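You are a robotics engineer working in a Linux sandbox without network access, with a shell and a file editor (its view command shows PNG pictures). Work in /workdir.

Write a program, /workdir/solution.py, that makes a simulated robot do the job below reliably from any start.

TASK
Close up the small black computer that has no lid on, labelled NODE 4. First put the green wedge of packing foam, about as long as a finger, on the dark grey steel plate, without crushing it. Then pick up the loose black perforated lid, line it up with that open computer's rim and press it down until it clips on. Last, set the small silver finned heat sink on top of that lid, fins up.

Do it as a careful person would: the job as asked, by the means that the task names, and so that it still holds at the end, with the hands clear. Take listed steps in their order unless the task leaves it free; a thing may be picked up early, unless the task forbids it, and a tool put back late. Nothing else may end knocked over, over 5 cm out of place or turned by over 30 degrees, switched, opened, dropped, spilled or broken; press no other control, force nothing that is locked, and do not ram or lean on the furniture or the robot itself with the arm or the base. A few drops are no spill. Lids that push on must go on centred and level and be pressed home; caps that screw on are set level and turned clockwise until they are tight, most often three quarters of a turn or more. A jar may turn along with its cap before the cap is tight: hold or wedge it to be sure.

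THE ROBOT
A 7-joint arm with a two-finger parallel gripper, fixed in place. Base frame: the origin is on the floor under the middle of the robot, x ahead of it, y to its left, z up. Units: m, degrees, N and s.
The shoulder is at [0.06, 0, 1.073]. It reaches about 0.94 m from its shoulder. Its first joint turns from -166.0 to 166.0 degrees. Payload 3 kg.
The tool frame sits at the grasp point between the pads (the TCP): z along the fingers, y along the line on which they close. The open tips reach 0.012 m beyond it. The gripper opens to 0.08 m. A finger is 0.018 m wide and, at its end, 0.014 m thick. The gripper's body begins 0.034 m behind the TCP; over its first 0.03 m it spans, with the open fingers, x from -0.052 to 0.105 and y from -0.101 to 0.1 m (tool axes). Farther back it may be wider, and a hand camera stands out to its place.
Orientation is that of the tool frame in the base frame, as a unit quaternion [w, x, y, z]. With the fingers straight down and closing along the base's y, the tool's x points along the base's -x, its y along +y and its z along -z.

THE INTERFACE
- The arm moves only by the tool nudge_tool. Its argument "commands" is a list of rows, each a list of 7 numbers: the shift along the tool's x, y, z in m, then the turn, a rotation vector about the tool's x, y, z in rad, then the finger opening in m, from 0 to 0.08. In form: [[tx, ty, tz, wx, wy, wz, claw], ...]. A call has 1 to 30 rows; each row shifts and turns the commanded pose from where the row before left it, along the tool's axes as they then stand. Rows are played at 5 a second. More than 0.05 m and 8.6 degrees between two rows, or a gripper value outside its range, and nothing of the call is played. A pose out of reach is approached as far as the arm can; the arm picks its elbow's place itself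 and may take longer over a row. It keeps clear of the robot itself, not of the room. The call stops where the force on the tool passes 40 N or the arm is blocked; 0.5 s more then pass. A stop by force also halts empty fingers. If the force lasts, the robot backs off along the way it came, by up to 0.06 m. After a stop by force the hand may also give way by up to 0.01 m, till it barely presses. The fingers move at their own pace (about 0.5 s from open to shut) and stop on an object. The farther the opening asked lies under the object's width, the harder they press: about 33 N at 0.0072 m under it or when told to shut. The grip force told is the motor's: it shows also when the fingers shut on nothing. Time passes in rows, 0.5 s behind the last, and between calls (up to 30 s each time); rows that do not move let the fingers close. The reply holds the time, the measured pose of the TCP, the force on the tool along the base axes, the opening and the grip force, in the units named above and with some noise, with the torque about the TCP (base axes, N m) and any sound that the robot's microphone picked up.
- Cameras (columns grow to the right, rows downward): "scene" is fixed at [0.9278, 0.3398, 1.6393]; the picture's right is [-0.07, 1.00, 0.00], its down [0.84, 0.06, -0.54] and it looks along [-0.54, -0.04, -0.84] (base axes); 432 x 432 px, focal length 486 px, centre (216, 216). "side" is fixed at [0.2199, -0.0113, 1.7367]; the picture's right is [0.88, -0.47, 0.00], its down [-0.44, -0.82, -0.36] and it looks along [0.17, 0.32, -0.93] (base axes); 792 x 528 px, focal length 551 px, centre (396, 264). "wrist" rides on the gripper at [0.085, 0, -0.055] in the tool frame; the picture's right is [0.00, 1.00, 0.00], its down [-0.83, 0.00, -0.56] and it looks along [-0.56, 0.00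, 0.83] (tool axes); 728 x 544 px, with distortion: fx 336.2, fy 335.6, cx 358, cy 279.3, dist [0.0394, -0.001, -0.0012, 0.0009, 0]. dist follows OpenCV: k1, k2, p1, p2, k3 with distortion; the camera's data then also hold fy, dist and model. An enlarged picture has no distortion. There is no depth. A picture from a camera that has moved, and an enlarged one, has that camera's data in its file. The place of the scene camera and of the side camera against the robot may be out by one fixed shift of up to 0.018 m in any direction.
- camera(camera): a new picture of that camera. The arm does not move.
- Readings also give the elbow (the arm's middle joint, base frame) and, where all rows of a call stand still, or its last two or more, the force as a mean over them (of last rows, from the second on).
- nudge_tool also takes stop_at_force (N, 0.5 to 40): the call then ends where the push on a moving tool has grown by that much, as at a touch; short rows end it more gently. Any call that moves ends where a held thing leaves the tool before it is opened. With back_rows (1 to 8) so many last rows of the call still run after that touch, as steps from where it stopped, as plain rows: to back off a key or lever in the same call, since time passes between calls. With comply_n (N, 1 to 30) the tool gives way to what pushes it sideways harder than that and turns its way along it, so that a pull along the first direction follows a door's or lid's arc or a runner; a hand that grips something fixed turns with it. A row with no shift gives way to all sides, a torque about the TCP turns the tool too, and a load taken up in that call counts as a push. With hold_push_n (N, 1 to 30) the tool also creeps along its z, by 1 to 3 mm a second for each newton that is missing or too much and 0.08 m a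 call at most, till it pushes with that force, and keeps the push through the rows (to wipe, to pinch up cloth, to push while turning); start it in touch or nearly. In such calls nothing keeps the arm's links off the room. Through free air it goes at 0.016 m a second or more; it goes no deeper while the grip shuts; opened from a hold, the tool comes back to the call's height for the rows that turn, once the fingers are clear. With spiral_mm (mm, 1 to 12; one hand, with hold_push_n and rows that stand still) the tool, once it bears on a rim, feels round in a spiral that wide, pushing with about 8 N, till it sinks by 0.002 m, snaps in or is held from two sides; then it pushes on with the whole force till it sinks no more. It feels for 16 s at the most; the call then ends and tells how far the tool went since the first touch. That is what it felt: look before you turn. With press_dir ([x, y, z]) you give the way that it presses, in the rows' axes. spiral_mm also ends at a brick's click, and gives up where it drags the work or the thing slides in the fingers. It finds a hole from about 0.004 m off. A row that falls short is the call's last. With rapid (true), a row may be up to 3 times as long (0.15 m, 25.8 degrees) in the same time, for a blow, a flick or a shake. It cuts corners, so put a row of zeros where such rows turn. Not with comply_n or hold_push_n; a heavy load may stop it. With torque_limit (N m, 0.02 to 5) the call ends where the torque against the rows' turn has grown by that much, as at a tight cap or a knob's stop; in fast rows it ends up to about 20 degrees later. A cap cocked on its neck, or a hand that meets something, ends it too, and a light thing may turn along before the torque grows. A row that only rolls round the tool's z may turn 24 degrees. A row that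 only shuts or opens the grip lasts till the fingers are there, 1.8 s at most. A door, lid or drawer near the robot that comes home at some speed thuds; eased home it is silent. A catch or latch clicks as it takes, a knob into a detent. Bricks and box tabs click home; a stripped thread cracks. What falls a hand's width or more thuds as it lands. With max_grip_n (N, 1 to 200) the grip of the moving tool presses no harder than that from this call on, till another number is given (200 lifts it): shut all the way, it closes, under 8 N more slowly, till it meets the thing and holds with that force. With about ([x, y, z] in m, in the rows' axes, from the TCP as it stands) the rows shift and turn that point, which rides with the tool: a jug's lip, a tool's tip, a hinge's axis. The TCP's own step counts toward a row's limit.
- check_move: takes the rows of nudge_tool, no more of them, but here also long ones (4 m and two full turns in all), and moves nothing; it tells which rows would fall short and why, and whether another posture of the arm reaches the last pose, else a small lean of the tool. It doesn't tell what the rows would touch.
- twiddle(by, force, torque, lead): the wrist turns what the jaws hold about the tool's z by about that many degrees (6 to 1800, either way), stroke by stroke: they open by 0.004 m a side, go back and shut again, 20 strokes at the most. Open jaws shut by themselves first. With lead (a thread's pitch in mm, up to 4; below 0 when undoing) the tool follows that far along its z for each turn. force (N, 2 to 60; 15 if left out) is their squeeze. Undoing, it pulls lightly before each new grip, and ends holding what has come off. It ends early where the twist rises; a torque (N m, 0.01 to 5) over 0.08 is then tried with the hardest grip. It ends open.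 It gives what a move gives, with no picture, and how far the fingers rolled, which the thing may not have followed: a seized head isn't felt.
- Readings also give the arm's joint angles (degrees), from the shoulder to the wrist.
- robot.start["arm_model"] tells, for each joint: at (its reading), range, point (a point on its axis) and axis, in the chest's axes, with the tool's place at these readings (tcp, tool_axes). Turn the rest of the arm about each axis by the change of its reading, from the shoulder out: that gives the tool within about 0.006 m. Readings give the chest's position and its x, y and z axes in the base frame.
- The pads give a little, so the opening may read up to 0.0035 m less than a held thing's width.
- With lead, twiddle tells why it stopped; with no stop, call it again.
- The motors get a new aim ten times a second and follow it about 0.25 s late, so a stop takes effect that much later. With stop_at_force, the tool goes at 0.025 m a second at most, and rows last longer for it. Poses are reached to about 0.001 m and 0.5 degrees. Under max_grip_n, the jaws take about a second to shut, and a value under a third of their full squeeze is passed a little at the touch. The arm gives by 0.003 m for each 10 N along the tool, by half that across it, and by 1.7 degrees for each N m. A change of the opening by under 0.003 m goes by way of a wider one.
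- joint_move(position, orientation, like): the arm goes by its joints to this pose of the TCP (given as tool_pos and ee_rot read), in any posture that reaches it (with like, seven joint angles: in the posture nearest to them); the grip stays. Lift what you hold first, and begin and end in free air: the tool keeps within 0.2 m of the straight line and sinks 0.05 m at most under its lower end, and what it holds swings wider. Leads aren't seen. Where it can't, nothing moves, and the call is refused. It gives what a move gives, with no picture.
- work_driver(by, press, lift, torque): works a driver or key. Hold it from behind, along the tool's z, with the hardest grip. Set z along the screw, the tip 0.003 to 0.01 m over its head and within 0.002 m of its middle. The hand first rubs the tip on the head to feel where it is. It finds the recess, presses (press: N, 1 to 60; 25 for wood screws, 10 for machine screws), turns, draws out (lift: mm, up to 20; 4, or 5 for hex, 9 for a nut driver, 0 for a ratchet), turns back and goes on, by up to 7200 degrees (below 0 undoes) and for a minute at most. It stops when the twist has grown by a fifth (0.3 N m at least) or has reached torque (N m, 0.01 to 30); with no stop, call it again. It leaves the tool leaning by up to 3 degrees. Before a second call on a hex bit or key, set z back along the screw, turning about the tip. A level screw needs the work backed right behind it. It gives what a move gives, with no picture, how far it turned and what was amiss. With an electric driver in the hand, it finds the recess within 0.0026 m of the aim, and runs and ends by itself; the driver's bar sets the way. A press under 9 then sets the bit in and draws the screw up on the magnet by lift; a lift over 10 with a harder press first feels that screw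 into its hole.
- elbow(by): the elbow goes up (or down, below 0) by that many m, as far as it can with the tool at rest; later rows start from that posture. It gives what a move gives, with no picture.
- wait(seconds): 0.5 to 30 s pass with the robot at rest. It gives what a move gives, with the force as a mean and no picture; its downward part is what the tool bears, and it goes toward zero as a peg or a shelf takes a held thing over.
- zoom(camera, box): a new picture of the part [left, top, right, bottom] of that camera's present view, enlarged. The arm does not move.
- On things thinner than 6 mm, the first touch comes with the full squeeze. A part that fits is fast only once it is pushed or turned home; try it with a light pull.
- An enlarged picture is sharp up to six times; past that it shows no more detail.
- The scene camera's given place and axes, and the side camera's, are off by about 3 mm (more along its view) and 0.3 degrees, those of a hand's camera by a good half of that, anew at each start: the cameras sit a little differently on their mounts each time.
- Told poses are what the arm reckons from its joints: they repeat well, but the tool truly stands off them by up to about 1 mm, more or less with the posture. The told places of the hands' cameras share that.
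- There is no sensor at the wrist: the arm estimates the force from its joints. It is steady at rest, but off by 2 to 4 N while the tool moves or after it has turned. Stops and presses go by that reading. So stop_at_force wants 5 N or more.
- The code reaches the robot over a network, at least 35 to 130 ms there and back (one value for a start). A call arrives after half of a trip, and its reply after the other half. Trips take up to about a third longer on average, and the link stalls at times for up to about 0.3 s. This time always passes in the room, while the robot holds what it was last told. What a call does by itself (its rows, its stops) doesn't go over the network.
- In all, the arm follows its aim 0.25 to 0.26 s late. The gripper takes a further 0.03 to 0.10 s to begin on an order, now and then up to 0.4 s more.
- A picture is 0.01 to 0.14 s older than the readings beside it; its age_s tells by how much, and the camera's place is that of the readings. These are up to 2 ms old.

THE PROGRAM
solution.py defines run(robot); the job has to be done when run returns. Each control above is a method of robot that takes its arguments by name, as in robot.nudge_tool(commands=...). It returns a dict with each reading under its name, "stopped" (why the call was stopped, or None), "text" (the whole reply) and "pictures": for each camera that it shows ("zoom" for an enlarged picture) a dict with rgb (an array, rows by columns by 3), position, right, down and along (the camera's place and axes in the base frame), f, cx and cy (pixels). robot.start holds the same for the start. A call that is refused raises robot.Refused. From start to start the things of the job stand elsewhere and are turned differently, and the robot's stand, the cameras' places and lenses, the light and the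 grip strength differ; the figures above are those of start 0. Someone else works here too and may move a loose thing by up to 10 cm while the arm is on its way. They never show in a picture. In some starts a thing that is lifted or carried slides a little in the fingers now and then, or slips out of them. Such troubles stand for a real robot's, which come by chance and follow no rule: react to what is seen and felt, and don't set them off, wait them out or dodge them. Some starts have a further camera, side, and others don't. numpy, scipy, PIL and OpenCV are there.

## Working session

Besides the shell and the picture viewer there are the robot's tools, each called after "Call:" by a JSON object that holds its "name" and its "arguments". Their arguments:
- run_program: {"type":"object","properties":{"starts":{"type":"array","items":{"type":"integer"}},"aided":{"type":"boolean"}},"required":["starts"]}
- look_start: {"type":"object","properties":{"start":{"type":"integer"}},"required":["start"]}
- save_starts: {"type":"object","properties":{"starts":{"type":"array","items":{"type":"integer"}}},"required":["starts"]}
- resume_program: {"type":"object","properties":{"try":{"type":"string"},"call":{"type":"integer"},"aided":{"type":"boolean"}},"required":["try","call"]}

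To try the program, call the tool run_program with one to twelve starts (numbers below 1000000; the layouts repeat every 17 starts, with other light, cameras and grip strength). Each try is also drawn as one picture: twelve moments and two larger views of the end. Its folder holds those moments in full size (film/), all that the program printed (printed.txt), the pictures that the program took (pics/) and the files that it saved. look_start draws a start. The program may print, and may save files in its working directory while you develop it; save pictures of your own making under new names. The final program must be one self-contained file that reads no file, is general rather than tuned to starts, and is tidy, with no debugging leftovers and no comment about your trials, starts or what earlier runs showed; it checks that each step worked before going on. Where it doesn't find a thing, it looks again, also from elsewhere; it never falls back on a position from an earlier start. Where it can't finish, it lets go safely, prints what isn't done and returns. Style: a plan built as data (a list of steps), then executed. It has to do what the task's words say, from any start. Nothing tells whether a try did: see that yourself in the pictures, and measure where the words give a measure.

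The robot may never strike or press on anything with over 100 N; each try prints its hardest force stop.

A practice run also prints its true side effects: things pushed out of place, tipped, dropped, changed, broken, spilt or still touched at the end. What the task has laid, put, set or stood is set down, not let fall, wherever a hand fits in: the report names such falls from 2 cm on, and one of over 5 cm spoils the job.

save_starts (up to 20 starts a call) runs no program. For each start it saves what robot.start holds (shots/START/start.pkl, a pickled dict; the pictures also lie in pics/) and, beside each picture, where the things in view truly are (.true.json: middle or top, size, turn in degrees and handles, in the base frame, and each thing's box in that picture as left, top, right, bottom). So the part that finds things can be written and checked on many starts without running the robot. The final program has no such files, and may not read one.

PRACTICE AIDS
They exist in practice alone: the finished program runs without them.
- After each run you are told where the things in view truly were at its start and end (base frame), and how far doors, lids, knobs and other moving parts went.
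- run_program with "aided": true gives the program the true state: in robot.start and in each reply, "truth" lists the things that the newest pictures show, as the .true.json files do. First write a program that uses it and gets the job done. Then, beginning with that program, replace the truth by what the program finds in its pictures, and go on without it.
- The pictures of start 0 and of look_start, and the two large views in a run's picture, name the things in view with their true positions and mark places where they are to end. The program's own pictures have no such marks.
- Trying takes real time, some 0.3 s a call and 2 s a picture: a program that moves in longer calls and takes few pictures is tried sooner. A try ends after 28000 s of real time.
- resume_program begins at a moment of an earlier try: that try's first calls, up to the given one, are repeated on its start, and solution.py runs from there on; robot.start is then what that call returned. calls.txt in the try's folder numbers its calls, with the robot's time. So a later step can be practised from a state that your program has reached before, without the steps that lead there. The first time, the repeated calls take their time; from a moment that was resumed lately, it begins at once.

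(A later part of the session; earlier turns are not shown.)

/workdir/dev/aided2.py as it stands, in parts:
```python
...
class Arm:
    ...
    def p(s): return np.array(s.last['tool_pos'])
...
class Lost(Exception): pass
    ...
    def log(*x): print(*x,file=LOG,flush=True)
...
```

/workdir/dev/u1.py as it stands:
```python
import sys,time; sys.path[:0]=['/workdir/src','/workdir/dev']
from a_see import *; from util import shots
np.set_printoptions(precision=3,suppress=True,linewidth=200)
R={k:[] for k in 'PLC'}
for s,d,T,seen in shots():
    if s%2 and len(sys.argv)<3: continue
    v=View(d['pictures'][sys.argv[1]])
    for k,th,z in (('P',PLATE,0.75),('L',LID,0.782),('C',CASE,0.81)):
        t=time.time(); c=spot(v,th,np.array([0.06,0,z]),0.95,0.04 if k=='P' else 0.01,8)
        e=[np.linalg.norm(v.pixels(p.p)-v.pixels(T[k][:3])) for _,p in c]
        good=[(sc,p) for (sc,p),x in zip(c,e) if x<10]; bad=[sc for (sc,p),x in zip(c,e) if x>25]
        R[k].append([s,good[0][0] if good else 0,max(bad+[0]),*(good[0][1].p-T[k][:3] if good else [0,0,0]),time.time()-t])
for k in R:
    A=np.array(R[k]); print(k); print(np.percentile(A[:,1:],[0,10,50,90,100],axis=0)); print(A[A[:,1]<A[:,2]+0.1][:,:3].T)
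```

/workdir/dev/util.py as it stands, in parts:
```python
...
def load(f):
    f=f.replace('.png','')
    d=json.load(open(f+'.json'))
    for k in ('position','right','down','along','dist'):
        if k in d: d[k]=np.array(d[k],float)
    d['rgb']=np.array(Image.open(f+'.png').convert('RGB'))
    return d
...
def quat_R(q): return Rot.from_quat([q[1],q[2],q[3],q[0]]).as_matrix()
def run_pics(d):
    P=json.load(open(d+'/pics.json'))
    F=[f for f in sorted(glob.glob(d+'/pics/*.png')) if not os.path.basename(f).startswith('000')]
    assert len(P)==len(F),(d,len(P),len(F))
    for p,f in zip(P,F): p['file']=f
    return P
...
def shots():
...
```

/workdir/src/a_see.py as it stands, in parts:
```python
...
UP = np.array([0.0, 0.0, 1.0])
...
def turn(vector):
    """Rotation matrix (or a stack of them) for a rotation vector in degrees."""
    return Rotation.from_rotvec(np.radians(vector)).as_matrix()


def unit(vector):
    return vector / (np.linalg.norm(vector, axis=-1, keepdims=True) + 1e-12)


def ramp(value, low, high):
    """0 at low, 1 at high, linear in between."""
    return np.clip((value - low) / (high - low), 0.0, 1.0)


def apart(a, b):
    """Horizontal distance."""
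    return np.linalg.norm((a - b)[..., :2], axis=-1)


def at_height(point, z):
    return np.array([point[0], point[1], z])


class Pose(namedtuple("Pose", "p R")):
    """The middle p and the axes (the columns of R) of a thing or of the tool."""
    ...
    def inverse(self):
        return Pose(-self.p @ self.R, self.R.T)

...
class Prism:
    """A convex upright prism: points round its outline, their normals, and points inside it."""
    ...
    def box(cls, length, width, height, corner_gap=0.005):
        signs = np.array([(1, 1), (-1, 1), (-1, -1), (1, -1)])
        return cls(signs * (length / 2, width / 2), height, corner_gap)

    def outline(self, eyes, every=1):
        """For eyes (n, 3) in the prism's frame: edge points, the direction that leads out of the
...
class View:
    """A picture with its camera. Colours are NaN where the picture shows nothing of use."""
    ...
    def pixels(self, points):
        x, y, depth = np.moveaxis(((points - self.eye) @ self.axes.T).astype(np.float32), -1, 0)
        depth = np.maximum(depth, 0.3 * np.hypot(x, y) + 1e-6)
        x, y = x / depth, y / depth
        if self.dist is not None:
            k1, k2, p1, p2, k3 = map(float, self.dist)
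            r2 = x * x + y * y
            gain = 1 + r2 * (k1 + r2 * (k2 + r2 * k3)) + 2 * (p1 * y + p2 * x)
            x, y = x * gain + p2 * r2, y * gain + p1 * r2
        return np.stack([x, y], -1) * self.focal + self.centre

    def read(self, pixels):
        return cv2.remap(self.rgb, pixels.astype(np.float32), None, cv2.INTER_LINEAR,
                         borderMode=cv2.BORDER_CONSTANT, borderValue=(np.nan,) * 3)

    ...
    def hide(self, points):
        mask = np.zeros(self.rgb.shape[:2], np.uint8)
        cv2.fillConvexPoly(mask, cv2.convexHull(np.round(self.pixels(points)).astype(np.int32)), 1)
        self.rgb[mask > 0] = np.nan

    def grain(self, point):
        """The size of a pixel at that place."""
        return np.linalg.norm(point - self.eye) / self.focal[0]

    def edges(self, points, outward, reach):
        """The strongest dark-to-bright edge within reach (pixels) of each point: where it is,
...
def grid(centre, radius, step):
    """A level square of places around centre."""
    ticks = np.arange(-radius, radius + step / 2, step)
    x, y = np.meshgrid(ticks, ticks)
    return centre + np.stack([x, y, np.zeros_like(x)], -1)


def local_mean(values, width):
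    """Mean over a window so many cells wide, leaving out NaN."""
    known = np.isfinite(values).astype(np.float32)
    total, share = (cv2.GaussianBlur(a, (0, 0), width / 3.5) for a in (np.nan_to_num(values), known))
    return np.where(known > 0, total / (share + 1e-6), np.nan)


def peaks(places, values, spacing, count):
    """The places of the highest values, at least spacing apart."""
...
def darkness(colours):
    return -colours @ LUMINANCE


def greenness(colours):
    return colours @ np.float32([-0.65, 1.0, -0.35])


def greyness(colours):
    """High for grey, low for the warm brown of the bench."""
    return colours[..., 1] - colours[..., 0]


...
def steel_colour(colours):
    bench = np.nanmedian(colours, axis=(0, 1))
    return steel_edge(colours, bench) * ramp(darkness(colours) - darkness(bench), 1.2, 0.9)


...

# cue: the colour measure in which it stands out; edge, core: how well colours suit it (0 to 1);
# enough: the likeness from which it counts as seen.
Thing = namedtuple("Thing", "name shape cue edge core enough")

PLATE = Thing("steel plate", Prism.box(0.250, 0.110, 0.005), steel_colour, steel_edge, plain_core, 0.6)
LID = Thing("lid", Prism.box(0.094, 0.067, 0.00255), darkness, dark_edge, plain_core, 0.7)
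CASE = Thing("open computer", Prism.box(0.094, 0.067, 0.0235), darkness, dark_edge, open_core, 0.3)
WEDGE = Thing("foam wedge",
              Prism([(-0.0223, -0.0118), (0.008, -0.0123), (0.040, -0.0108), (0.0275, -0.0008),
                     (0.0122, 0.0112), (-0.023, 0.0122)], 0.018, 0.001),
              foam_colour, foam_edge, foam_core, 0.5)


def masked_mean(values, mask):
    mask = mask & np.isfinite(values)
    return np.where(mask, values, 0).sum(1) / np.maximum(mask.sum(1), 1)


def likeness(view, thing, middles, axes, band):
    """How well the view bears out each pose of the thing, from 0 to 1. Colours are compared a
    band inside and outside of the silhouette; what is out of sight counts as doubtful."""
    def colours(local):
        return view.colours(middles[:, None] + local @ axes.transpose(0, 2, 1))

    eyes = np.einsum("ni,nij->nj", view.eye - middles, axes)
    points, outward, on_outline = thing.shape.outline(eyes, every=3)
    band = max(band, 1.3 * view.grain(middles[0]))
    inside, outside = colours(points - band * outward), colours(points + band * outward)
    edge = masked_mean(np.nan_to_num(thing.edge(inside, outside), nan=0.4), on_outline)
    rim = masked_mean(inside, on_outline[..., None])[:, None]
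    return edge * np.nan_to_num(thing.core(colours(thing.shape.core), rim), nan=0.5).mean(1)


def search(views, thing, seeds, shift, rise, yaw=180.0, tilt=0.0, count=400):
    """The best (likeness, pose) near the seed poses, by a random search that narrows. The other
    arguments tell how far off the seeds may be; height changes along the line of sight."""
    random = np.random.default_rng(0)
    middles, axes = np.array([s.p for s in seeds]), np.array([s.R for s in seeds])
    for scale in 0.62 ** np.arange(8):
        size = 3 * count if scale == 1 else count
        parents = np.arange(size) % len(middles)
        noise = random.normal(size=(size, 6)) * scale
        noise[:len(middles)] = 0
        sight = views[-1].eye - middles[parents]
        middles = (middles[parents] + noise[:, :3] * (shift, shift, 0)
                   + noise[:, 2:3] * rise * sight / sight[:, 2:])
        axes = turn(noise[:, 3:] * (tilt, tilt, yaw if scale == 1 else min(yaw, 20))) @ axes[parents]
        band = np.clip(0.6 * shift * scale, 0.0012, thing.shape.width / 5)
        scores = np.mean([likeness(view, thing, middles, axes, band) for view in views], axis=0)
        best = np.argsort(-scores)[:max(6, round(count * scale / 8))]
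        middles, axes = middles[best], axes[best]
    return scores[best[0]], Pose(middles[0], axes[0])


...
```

View /workdir/pics/a.png

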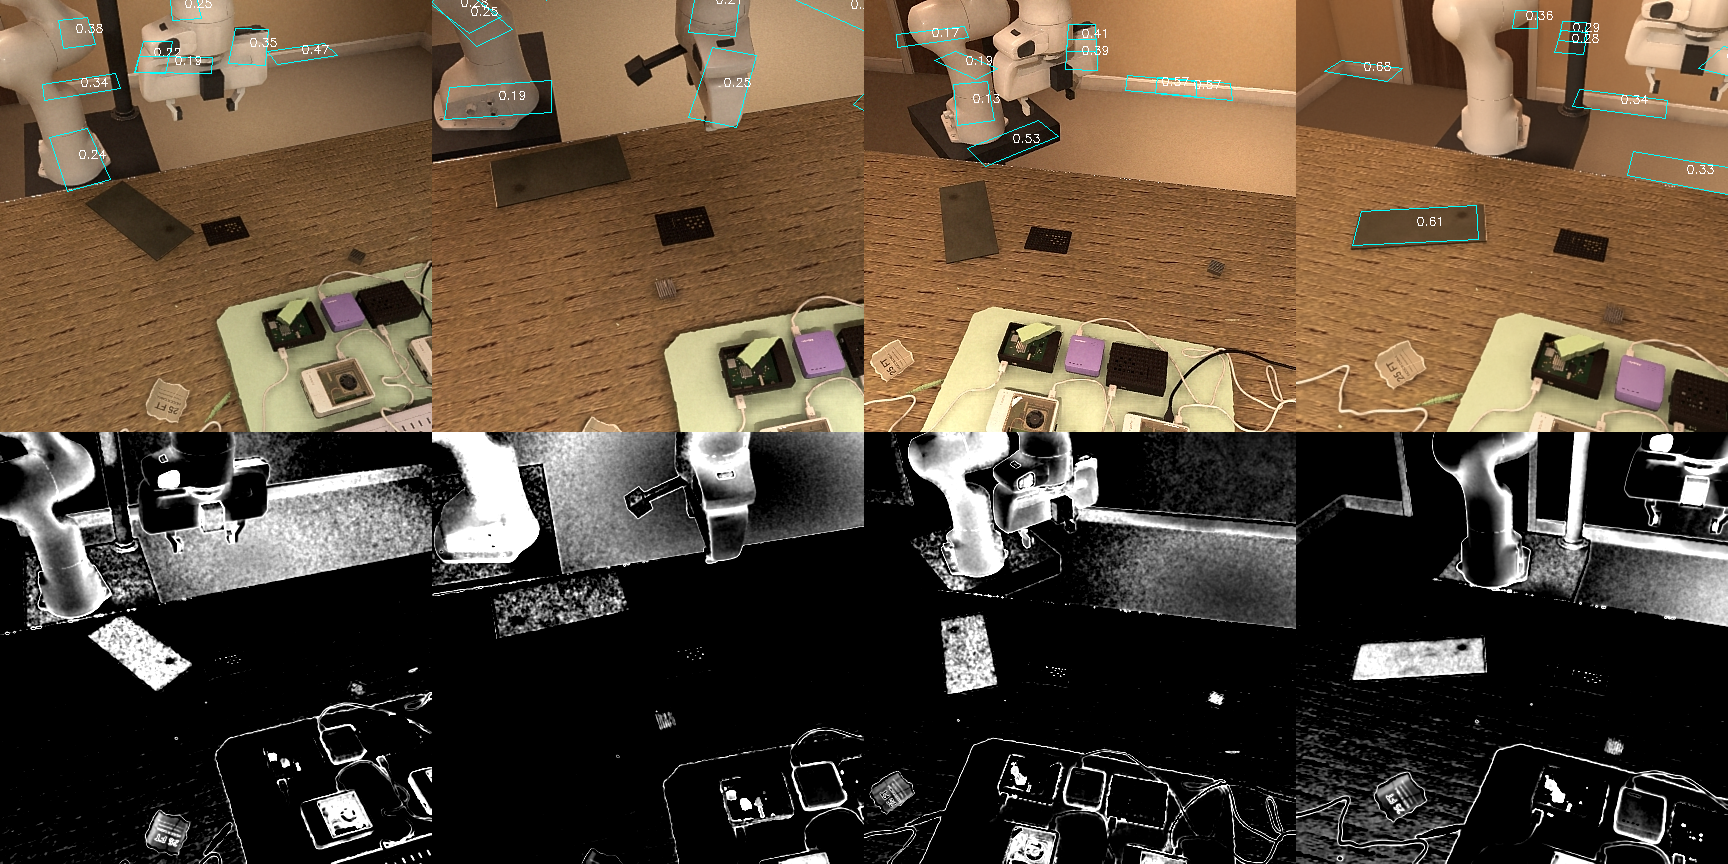

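```bash
cd /workdir && python3 - <<'EOF'
s=open('src/a_see.py').read()
a=s.index('def search(')
s=s[:a]+'''def search(views, thing, seeds, shift, rise, yaw=180.0, tilt=0.0, count=300):
    """The best (likeness, pose) near the seed poses, by a random search that narrows. The other
    arguments tell how far off the seeds may be; height changes along the line of sight."""
    random = np.random.default_rng(0)
    seed_middles, seed_axes = np.array([s.p for s in seeds]), np.array([s.R for s in seeds])
    sight = views[-1].eye - seed_middles
    doubt = np.array([shift, shift, rise, tilt, tilt, yaw])
    per_length = np.array([sight[0, 2], 120.0, 120.0, 80.0]) / thing.shape.length
    origins = np.arange(4 * count) % len(seeds)
    offsets = random.normal(size=(len(origins), 6)) * doubt
    offsets[:len(seeds)] = 0
    for spread in np.geomspace(0.7 * shift, 0.5 * views[-1].grain(seed_middles[0]), 10):
        middles = (seed_middles[origins] + offsets[:, :3] * (1, 1, 0)
                   + offsets[:, 2:3] * (sight / sight[:, 2:])[origins])
        axes = turn(offsets[:, 3:] * (1, 1, 0)) @ turn(offsets[:, 3:] * UP) @ seed_axes[origins]
        band = np.clip(spread, 0.0012, thing.shape.width / 5)
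        scores = np.mean([likeness(view, thing, middles, axes, band) for view in views], axis=0)
        order = np.argsort(0.004 * ((offsets / (doubt + 1e-9))[:, :5] ** 2).sum(1) - scores)
        kept = np.resize(order[:count // 12], count)
        noise = random.normal(size=(count, 6)) * np.minimum(doubt, spread * np.r_[1, 1, per_length])
        noise[:count // 12] = 0
        origins, offsets = origins[kept], offsets[kept] + 0.6 * noise
    return scores[order[0]], Pose(middles[order[0]], axes[order[0]])


def spot(view, thing, z, allowed, rise, count=10):
    """Candidates (likeness, pose) for a thing that lies about level, at about the height z and
    in an allowed place, the best first."""
    shape = thing.shape
    step = shape.width / 8
    places = grid(z * UP, 1.0, step)
    colours = view.colours(places)
    colours[~allowed(places)] = np.nan
    if np.isnan(colours).all():
        return []
    cue = thing.cue(colours)
    stands_out = local_mean(cue, shape.width / step) - local_mean(cue, 1.6 * shape.length / step)
    found = [search([view], thing, [Pose(place, np.eye(3))], shape.length / 7, rise, count=150)
             for place in peaks(places, stands_out, shape.length * 0.7, count)]
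    return sorted((entry for entry in found if allowed(entry[1].p)), key=lambda entry: -entry[0])
'''
s=s.replace("darkness(bench), 1.2, 0.9)","darkness(bench), 1.3, 1.0)")
open('src/a_see.py','w').write(s)
s=open('dev/u1.py').read()
s=s.replace("spot(v,th,np.array([0.06,0,z]),0.95,0.04 if k=='P' else 0.01,8)","spot(v,th,z,ws,0.04 if k=='P' else 0.01)").replace("R={k","ws=lambda p:(np.abs(apart(p,np.array([.06,0,0]))-0.55)<0.35)&(p[...,0]>-0.1)\nR={k")
open('dev/u1.py','w').write(s)
EOF
time python3 dev/u1.py scene all; python3 - <<'EOF'
import sys; sys.path[:0]=['/workdir/dev']
from util import *
A={k:[] for k in 'PLCH'}
for s,d,T,seen in shots():
    for k in A: A[k].append([T[k][0],np.hypot(T[k][0]-.06,T[k][1]),np.degrees(np.arctan2(T[k][1],T[k][0]-.06))])
    A.setdefault('t',[]) if 0 else 0
    if s<17: print(s,d['tool_pos'],d['ee_rot'],d['joint angles'])
for k in A: print(k,np.min(A[k],0),np.max(A[k],0))
print(d['arm_model'])
EOF
```

```text
P
[[ 0.59   0.194 -0.094 -0.122 -0.11   0.361]
 [ 0.688  0.303 -0.047 -0.053 -0.06   0.365]
 [ 0.788  0.403 -0.012 -0.01  -0.034  0.397]
 [ 0.931  0.628  0.027  0.022 -0.007  0.529]
 [ 0.992  0.726  0.139  0.06   0.014  0.581]]
[[ 7.    22.   ]
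 [ 0.594  0.773]
 [ 0.597  0.685]]
L
[[ 0.997  0.438 -0.016 -0.018 -0.016  0.356]
 [ 1.     0.534 -0.011 -0.01  -0.009  0.369]
 [ 1.     0.726 -0.003 -0.001 -0.001  0.394]
 [ 1.     0.965  0.007  0.01   0.     0.525]
 [ 1.     1.     0.02   0.023  0.002  0.571]]
[[     0.         1.         2.         5.         6.        15.        21.        27.        30.        31.        33.        39.        40.        56.        59.    700064.    700071.   ]
 [     1.         1.         1.         0.997      1.         1.         1.         1.         1.         1.         1.         1.         1.         1.         0.999      1.         0.999]
 [     0.986      1.         0.958      1.         0.946      0.927      0.938      0.951      0.951      0.952      0.967      0.997      0.975      0.971      0.932      0.98       0.965]]
C
[[ 0.493  0.    -0.035 -0.022 -0.041  0.353]
 [ 0.598  0.138 -0.02  -0.013 -0.028  0.368]
 [ 0.691  0.24  -0.004 -0.003 -0.015  0.39 ]
 [ 0.767  0.367  0.011  0.022 -0.002  0.527]
 [ 0.845  0.551  0.055  0.057  0.021  0.568]]
[[    45.    700062.   ]
 [     0.626      0.619]
 [     0.546      0.551]]
0 [0.097, 0.372, 1.0106] [0.0, 0.001, 1.0, -0.002] [76.4, -26.3, 8.0, 154.7, 4.6, 51.7, 80.8]
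1 [0.2365, 0.362, 1.0155] [0.0, 0.001, 1.0, 0.001] [62.7, -21.2, 1.3, 149.8, 0.6, 51.2, 63.6]
2 [0.3978, 0.2202, 1.0418] [0.0, 0.002, 1.0, 0.0] [33.1, -23.3, 0.0, 147.4, 0.1, 55.9, 33.3]
3 [0.3694, 0.3144, 1.0603] [0.001, 0.002, 1.0, -0.001] [45.2, -17.6, 0.3, 139.3, 0.0, 58.3, 45.7]
4 [0.0336, 0.4226, 1.1089] [0.002, -0.004, 1.0, 0.0] [63.3, -26.3, 27.0, 136.8, 12.4, 67.4, 82.6]
5 [0.4202, 0.2426, 1.0618] [0.0, 0.0, 1.0, 0.0] [32.1, -18.9, 1.8, 140.4, 0.7, 58.6, 33.4]
6 [0.4412, 0.2561, 1.1058] [0.0, 0.001, 1.0, 0.001] [32.6, -16.8, 1.2, 131.6, 0.5, 65.1, 33.6]
7 [0.3236, 0.4006, 1.0792] [0.0, 0.0, 1.0, 0.0] [56.4, -11.9, 0.2, 130.7, 0.0, 61.2, 56.6]
8 [0.3733, -0.3835, 1.0377] [0.0, 0.0, 1.0, 0.0] [-48.7, -6.8, -2.0, 131.6, -0.3, 55.1, -50.5]
9 [0.4196, 0.2435, 1.0205] [0.001, 0.0, 1.0, 0.0] [33.9, -15.9, 0.2, 144.0, 0.1, 51.8, 34.0]
10 [0.4679, -0.0874, 1.0745] [-0.001, 0.001, 1.0, 0.0] [-10.1, -22.7, -1.9, 141.8, -0.8, 61.0, -11.4]
11 [0.1598, -0.3394, 1.0154] [0.0, 0.0, 1.0, 0.0] [-72.9, -30.8, -0.8, 157.7, -0.5, 53.2, -73.3]
12 [0.378, 0.2152, 1.077] [-0.001, 0.001, 1.0, 0.0] [34.1, -29.2, -0.1, 146.8, 0.0, 62.5, 34.2]
13 [0.5542, 0.0387, 1.0793] [0.0, 0.0, 1.0, 0.0] [4.1, -9.1, 0.4, 127.8, 0.1, 61.4, 4.4]
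14 [0.4826, -0.0503, 1.0471] [0.0, 0.0, 1.0, 0.0] [-5.3, -19.5, -1.4, 143.2, -0.6, 56.3, -6.4]
15 [0.539, 0.0416, 1.0566] [0.0, 0.0, 1.0, 0.0] [4.9, -10.4, 0.0, 132.6, 0.0, 57.8, 5.0]
16 [0.3731, 0.3099, 1.0692] [-0.001, 0.0, 1.0, 0.0] [42.8, -18.3, 1.8, 138.5, 0.7, 59.8, 44.2]
P [-4.00000000e-03  2.75465061e-01 -9.62860677e+01] [ 0.684       0.64700618 40.91438322]
L [  0.25         0.44654227 -56.00354085] [ 0.587       0.560803   68.40468955]
C [  0.217        0.70893512 -65.53780784] [ 0.81        0.80227738 78.32808233]
H [  0.172        0.38615152 -67.24614491] [ 0.854       0.80731159 76.04752223]
{'at': [56.56, -1.79, 0.14, 125.94, 0.0, 55.88, 56.66], 'range': [[-164.0, 164.0], [-99.0, 99.0], [-164.0, 164.0], [6.0, 174.0], [-164.0, 164.0], [-33.0, 179.0], [-209.0, 119.0]], 'point': [[0.06, 0.0, 0.0], [0.06, 0.0, 0.0], [0.0546, -0.0082, 0.3158], [0.0998, 0.0607, 0.3184], [0.2998, 0.365, 0.1712], [0.2998, 0.365, 0.1712], [0.3481, 0.4385, 0.0641]], 'axis': [[0.0, 0.0, 1.0], [-0.8344, 0.5511, 0.0], [-0.0172, -0.0261, 0.9995], [-0.8357, 0.5491, -0.0001], [0.4545, 0.6916, -0.5613], [-0.8358, 0.5491, -0.0001], [-0.0002, -0.0005, -1.0]], 'slides': [False, False, False, False, False, False, False], 'tcp': [0.3481, 0.4384, -0.0359], 'tool_axes': [[-1.0, -0.0006, 0.0002], [-0.0006, 1.0, -0.0005], [-0.0002, -0.0005, -1.0]]}
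real	1m40.726s
user	1m40.599s
sys	0m0.256s
```

```bash
cd /workdir && cat > dev/u2.py <<'EOF'
import sys,time; sys.path[:0]=['/workdir/src','/workdir/dev']
from a_see import *; from util import shots
from PIL import Image
np.set_printoptions(precision=3,suppress=True,linewidth=200)
tiles=[]
ws=lambda p:(np.abs(apart(p,np.array([.06,0,0]))-0.55)<0.35)&(p[...,0]>-0.1)
for s,d,T,seen in shots():
    if s not in map(int,sys.argv[1:]): continue
    v=View(d['pictures']['scene']); th=PLATE
    im=cv2.resize(d['pictures']['scene']['rgb'],None,fx=3,fy=3)
    g=cv2.resize(np.dstack([(ramp(greyness(np.log(v.rgb+8)),-0.45,-0.1)*255).astype(np.uint8)]*3),None,fx=3,fy=3)
    sc,p=spot(v,th,0.75,ws,0.04)[0]
    s2,p2=search([v],th,[Pose(T['P'][:3],turn(UP*(T['P'][3]+90)))],0.01,0.01,2)
    print(s,sc,p.p-T['P'][:3],s2,p2.p-T['P'][:3])
    for q,c in ((p,(0,255,255)),(p2,(255,0,0))):
        uv=(v.pixels(q.place(th.shape.vertices[:4]))*3+1).astype(np.int32); cv2.polylines(im,[uv],True,c)
    u,w=np.clip(uv.mean(0).astype(int),230,1296-230)
    tiles.append(np.vstack([im[w-200:w+200,u-230:u+230],g[w-200:w+200,u-230:u+230]]))
Image.fromarray(np.hstack(tiles)).save('pics/a.png')
EOF
python3 dev/u2.py 6 7 22 32
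```

```text
6 0.8150171637535095 [-0.042  0.016 -0.039] 0.8125596642494202 [-0.039  0.016 -0.036]
7 0.5965855839768288 [-0.221 -0.628 -0.089] 0.5954234004020691 [ 0.037 -0.024 -0.022]
22 0.7729724645614624 [-0.018 -0.094 -0.057] 0.7114211916923523 [ 0.005 -0.011  0.   ]
32 0.6228458881378174 [-0.01  -0.01   0.004] 0.6244555711746216 [-0.01  -0.01   0.004]
```

View /workdir/pics/a.png

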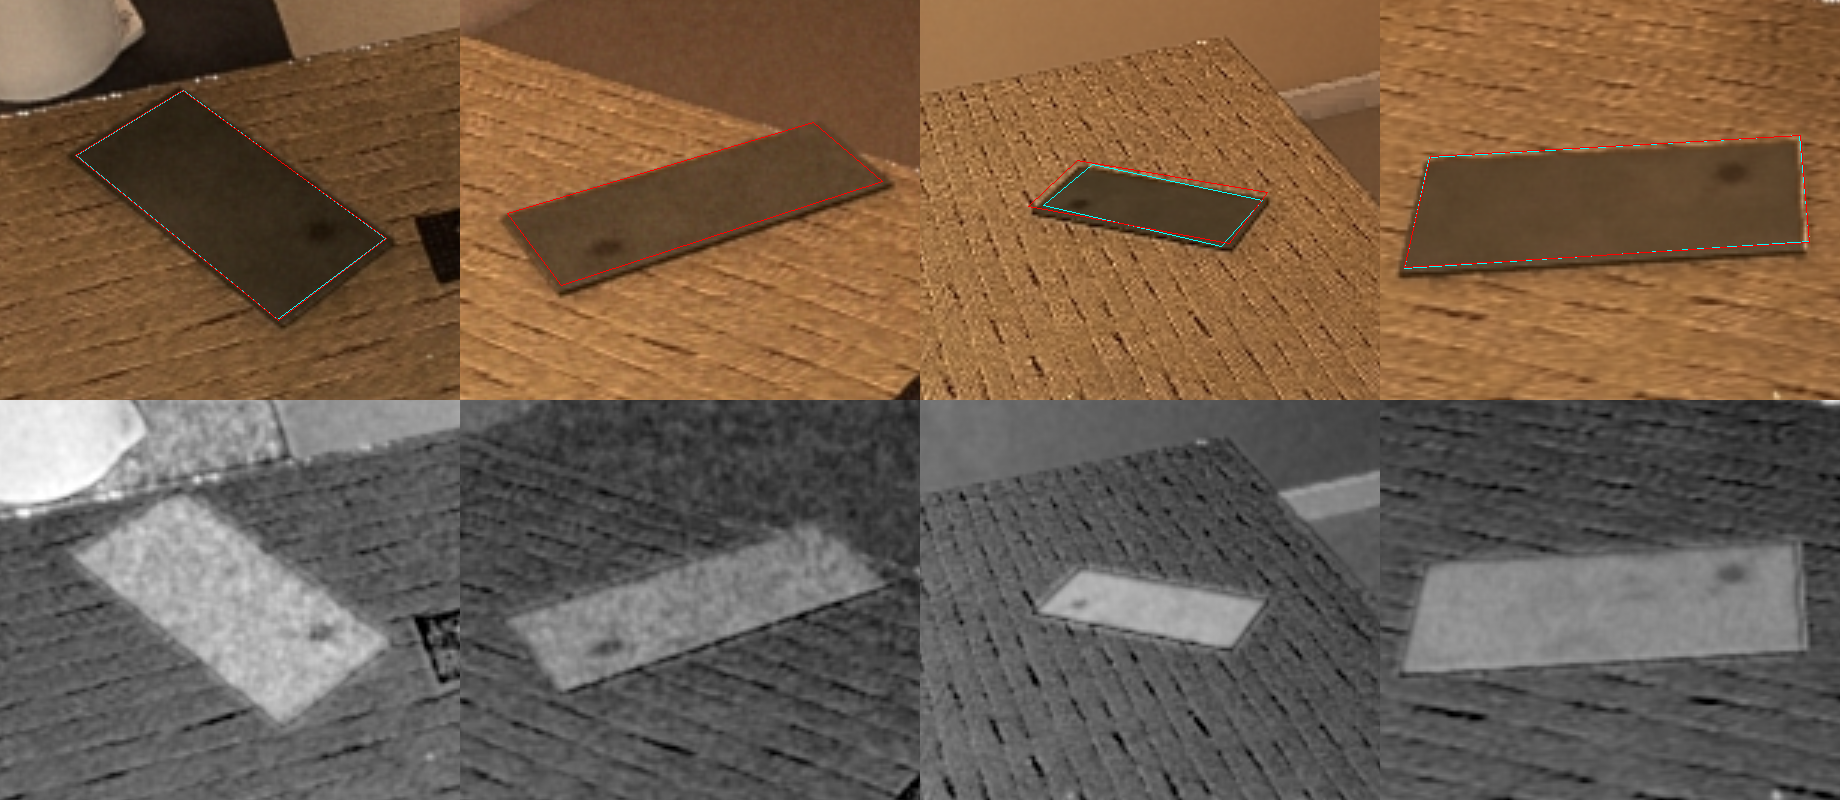

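```bash
cd /workdir && python3 - <<'EOF'
s=open('src/a_see.py').read()
a=s.index('# cue: the colour'); b=s.index('def masked_mean')
s=s[:a]+'''# cue: the colour measure in which it stands out; edge, core: how well colours suit it (0 to 1);
# blur: how many pixels its outline is smeared; enough: the likeness from which it counts as seen.
Thing = namedtuple("Thing", "name shape cue edge core blur enough")

PLATE = Thing("steel plate", Prism.box(0.250, 0.110, 0.005),
              steel_colour, steel_edge, plain_core, 3.5, 0.6)
LID = Thing("lid", Prism.box(0.094, 0.067, 0.00255), darkness, dark_edge, plain_core, 1.5, 0.6)
CASE = Thing("open computer", Prism.box(0.094, 0.067, 0.0235),
             darkness, dark_edge, open_core, 1.5, 0.4)
WEDGE = Thing("foam wedge",
              Prism([(-0.0223, -0.0118), (0.008, -0.0123), (0.040, -0.0108), (0.0275, -0.0008),
                     (0.0122, 0.0112), (-0.023, 0.0122)], 0.018, 0.001),
              foam_colour, foam_edge, foam_core, 2.0, 0.5)
SINK = Thing("heat sink", Prism.box(0.028, 0.028, 0.011), None, None, None, None, 0.55)
FIN_PITCH = 0.0038


'''+s[b:]
s=s.replace("band = max(band, 1.3 * view.grain(middles[0]))","band = max(band, thing.blur * view.grain(middles[0]))")
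s+='''

def fit_edges(views, model, doubt, reaches):
    """Least-squares fit of a model to dark-to-bright edges. model(view, offsets) gives points and
    their directions to the bright side; doubt is how large each offset is likely to be. Returns
    the offsets and the share of the visible points that have an edge on them."""
    offsets, doubt = np.zeros(len(doubt)), np.array(doubt, float)

    def misses(trial):
        return np.concatenate([
            ((view.pixels(model(view, trial)[0][used]) - pixels[used]) * normals[used]).sum(1)
            for view, pixels, normals, used in found])

    for reach in reaches:
        found, visible = [], 0
        for view in views:
            points, outward, wanted = model(view, offsets)
            pixels, normals, distinct = view.edges(points, outward, reach)
            found.append((view, pixels, normals, wanted & distinct))
            visible += (wanted & np.isfinite(view.colours(points[None])[0, :, 0])).sum()
        offsets = least_squares(lambda trial: np.r_[soften(misses(trial), reach / 6), trial / doubt],
                                offsets, x_scale=doubt, max_nfev=20).x
    return offsets, (np.abs(misses(offsets)) < 1.2).sum() / max(visible, 12)


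def soften(misses, scale):
    """Residuals whose squares give the Cauchy loss, so that stray edges count little."""
    return np.sign(misses) * scale * np.sqrt(np.log1p((misses / scale) ** 2))


def refine(views, shape, pose, doubt, reaches=(8, 4, 3)):
    """(share, pose) of a black thing fitted to its outline; doubt is (shift, rise, tilt, yaw)."""
    def moved(offsets):
        return Pose(pose.p + offsets[:3], turn(offsets[3:]) @ pose.R)

    def model(view, offsets):
        trial = moved(offsets)
        points, outward, on_outline = shape.outline(trial.inverse().place(view.eye)[None])
        return trial.place(points), outward[0] @ trial.R.T, on_outline[0]

    shift, rise, tilt, yaw = doubt
    offsets, share = fit_edges(views, model, (shift, shift, rise, tilt, tilt, yaw), reaches)
    return share, moved(offsets)


def find_fins(view, centre, radius):
    """(likeness, pose) of the square of even stripes that upright fins make, for a heat sink whose
    middle is as high as centre."""
    step = FIN_PITCH / 4.2
    window = (round(SINK.shape.width / step) | 1,) * 2
    lift = 0.35 * SINK.shape.height * UP
    places = grid(centre + lift, radius + SINK.shape.width, step)
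    shade = darkness(view.colours(places))
    detail = np.clip(np.nan_to_num(shade - local_mean(shade, 7)), -0.12, 0.12)
    energy = cv2.blur(detail * detail, window) + 0.025 ** 2
    ticks = 2j * np.pi * np.arange(len(places)) * step / FIN_PITCH

    def strongest(angle):
        across = turn(angle * UP)[:, 1]
        wave = detail * np.outer(*np.exp(across[[1, 0], None] * ticks).astype(np.complex64))
        power = cv2.blur(wave.real, window) ** 2 + cv2.blur(wave.imag, window) ** 2
        evenness = np.sqrt(2 * power / energy)
        cell = np.unravel_index(cv2.blur(evenness, (7, 7)).argmax(), evenness.shape)
        return evenness[cell], angle, cell

    _, angle, _ = max(map(strongest, range(0, 180, 5)))
    evenness, angle, cell = max(map(strongest, range(angle - 3, angle + 4)))
    return evenness, Pose(places[cell] - lift, turn(angle * UP))


def surface_height(views, centre, heights):
    """The height at which two views agree best about the pattern around centre, and how well."""
    def agreement(z):
        places = grid(at_height(centre, z), 0.15, 0.0015)
        shades = [darkness(view.colours(places)) for view in views]
        a, b = (np.clip(np.nan_to_num(shade - local_mean(shade, 12)), -0.1, 0.1) for shade in shades)
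        return (a * b).sum() / np.sqrt((a * a).sum() * (b * b).sum() + 1e-9)

    z = max(heights, key=agreement)
    z = max(z + np.linspace(-0.006, 0.006, 25), key=agreement)
    return z, agreement(z)


class Mat:
    """The raised green mat that the computers stand on, as far as one view shows it."""

    def __init__(self, view, case):
        places = grid(case.p - UP * CASE.shape.height / 2, 0.7, 0.004)
        colours = view.colours(places)
        green = local_mean(greenness(colours), 3)
        beside = np.abs(apart(places, case.p) - 0.07) < 0.012
        threshold = 0.65 * np.nanpercentile(green[beside], 75) + 0.35 * np.nanpercentile(green, 30)
        mask = cv2.morphologyEx(np.uint8(green > threshold), cv2.MORPH_OPEN, np.ones((3, 3)))
        _, labels = cv2.connectedComponents(cv2.dilate(mask | beside, np.ones((7, 7))))
        ours = (labels == labels[beside][0]) & (mask > 0)
        points = np.r_[places[ours], case.place(CASE.shape.vertices)]
        self.outline = cv2.convexHull(np.float32(points[:, :2]))[:, 0]

    def gap(self, points):
        """How far the points are outside of the mat; below 0 over it."""
        sides = unit(np.roll(self.outline, -1, axis=0) - self.outline)
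        normals = sides[:, ::-1] * (1, -1)
        return (points[..., :2] @ normals.T - (self.outline * normals).sum(1)).max(-1)
'''
s=s.replace("((points - self.eye) @ self.axes.T).astype(np.float32)","(points - self.eye) @ self.axes.T")
open('src/a_see.py','w').write(s)
EOF
cat > dev/u1.py <<'EOF'
import sys,time; sys.path[:0]=['/workdir/src','/workdir/dev']
from a_see import *; from util import shots
from PIL import Image
np.set_printoptions(precision=3,suppress=True,linewidth=200)
ws=lambda p:(np.abs(apart(p,np.array([.06,0,0]))-0.55)<0.35)&(p[...,0]>-0.1)
R={k:[] for k in 'PLC'}; tiles=[]
for s,d,T,seen in shots():
    v=View(d['pictures'][sys.argv[1]])
    for k,th,z in (('C',CASE,0.815),('P',PLATE,0.7825),('L',LID,0.782)):
        t=time.time(); c=spot(v,th,z,ws if k=='C' else lambda p:ws(p)&(mat.gap(p)>0),0.0)
        if k=='C':
            mat=Mat(v,c[0][1]); im=d['pictures'][sys.argv[1]]['rgb'].copy()
            cv2.polylines(im,[v.pixels(np.c_[mat.outline,np.full(len(mat.outline),0.803)]).astype(np.int32)],True,(255,0,0),3); tiles.append(cv2.resize(im,(180,180),interpolation=cv2.INTER_AREA))
        e=[np.linalg.norm(v.pixels(p.p)-v.pixels(T[k][:3])) for _,p in c]
        good=[(sc,p) for (sc,p),x in zip(c,e) if x<12]; bad=[sc for (sc,p),x in zip(c,e) if x>25]
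        R[k].append([s,good[0][0] if good else 0,max(bad+[0]),*(good[0][1].p-T[k][:3] if good else [0,0,0]),(good[0][1].yaw-T[k][3]+(0 if k=='P' else 90))%180-90 if good else 0,time.time()-t])
for k in R:
    A=np.array(R[k]); print(k); print(np.percentile(A[:,1:],[0,10,50,90,100],axis=0)); print(A[A[:,1]<A[:,2]+0.1][:,:3].T)
Image.fromarray(np.vstack([np.hstack(tiles[i:i+10]) for i in range(0,80,10)])).save('pics/a.png')
EOF
cat > dev/u3.py <<'EOF'
import sys,time,pickle; sys.path[:0]=['/workdir/src','/workdir/dev']
from a_see import *; from util import run_pics,load,quat_R
np.set_printoptions(precision=2,suppress=True,linewidth=200)
CAL,SEG=pickle.load(open('/workdir/dev/cal.pkl','rb'))
def pics(tags):
    for d0 in CAL:
        d='/workdir/runs/'+d0.split('/')[-1]
        for p in run_pics(d):
            if p['tag'] not in tags: continue
            tool=Pose(np.array(p['p']),quat_R(p['q'])); wrist='wrist' in p['file']
            v=View(load(p['file']),tool.R@CAL[d0][:3] if wrist else 0)
            if wrist:
                for s in (1,-1): v.hide(tool.place([[x*hx,s*(p['w']/2+y),z] for x in (1,-1) for hx,ys,z in ((0.0105,(-0.001,0.015),0.0135),(0.012,(-0.001,0.03),-0.036)) for y in ys]))
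            yield d.split('start')[-1],p,v,tool,{k:np.array(x) for k,x in p['S'].items()}
if __name__=='__main__':
    R={}
    for s,p,v,tool,S in pics(('sinkzoom','H','Hheld','HC','end','closed','LC')):
        t=time.time(); c=S['H'][:3] if p['tag'] not in('closed','LC') else at_height(S['C'],0.8385)
        sc,q=find_fins(v,c,0.15); dt=time.time()-t
        o=[find_fins(v,c+UP*dz,0.15)[0] for dz in (-0.025,0.025)]
        R.setdefault(p['tag'],[]).append([sc,*o,*((q.p-c)@q.R*1000)[:2],(q.yaw-S['H'][3]+45)%90-45,dt])
    for k in R: print(k); print(np.percentile(R[k],[0,50,100],axis=0))
EOF
(python3 dev/u1.py scene > /tmp/o1 2>&1 &  python3 dev/u3.py; wait; cat /tmp/o1)
```

```text
sinkzoom
[[  0.45   0.39   0.52 -35.22 -42.    -4.     0.07]
 [  0.82   0.73   0.76   2.18  -1.4    0.     0.07]
 [  0.88   0.79   0.89  13.03  17.23   1.     0.1 ]]
LC
[[  0.28   0.38   0.3  -18.16 -94.76 -38.     0.06]
 [  0.34   0.4    0.36   0.24  56.33  -4.     0.07]
 [  0.38   0.42   0.38 124.29 100.67  42.     0.1 ]]
closed
[[   0.39    0.38    0.36   75.33 -171.24  -39.      0.06]
 [   0.44    0.4     0.38   88.28 -166.29   -6.      0.07]
 [   0.51    0.45    0.44   95.7   -29.99   41.      0.1 ]]
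H
[[  0.6    0.26   0.26 -55.86  -3.15  -1.     0.06]
 [  0.78   0.32   0.38   0.21   1.06   0.     0.07]
 [  0.88   0.49   0.48   5.88  50.9   42.     0.1 ]]
Hheld
[[ 0.45  0.32  0.21 -9.63 -3.61 -1.    0.07]
 [ 0.57  0.34  0.28 -0.43  1.9   0.    0.07]
 [ 0.87  0.39  0.43 15.98 12.32  5.    0.1 ]]
HC
[[  0.41   0.32   0.22 -16.13  -5.7  -11.     0.07]
 [  0.58   0.45   0.24  -0.72  -2.03   0.     0.07]
 [  0.71   0.52   0.34  14.58   1.55  11.     0.1 ]]
end
[[ 0.81  0.42  0.35 -2.98 -2.1  -1.    0.06]
 [ 0.86  0.45  0.38 -0.56 -0.3   0.    0.08]
 [ 0.87  0.47  0.44  3.86  0.87  1.    0.1 ]]
P
[[ 0.866  0.266 -0.017 -0.014  0.    -3.394  0.386]
 [ 0.938  0.343 -0.011 -0.008  0.    -1.147  0.407]
 [ 1.     0.483 -0.001  0.001  0.     0.197  0.437]
 [ 1.     0.708  0.009  0.01   0.     1.56   0.578]
 [ 1.     0.85   0.018  0.018  0.     2.76   0.619]]
[]
L
[[ 0.971  0.339 -0.015 -0.014  0.    -2.474  0.393]
 [ 1.     0.413 -0.01  -0.009  0.    -1.071  0.407]
 [ 1.     0.518 -0.003 -0.001  0.    -0.068  0.438]
 [ 1.     0.751  0.007  0.008  0.     0.739  0.582]
 [ 1.     0.86   0.014  0.015  0.     2.917  0.642]]
[]
C
[[ 0.494  0.    -0.016 -0.014 -0.002 -5.933  0.4  ]
 [ 0.569  0.111 -0.011 -0.008 -0.002 -1.368  0.409]
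 [ 0.678  0.259 -0.002  0.    -0.002  0.972  0.463]
 [ 0.741  0.403  0.008  0.014 -0.002  4.267  0.586]
 [ 0.827  0.566  0.02   0.025 -0.002 21.773  0.669]]
[[25.    45.   ]
 [ 0.551  0.606]
 [ 0.521  0.566]]
```

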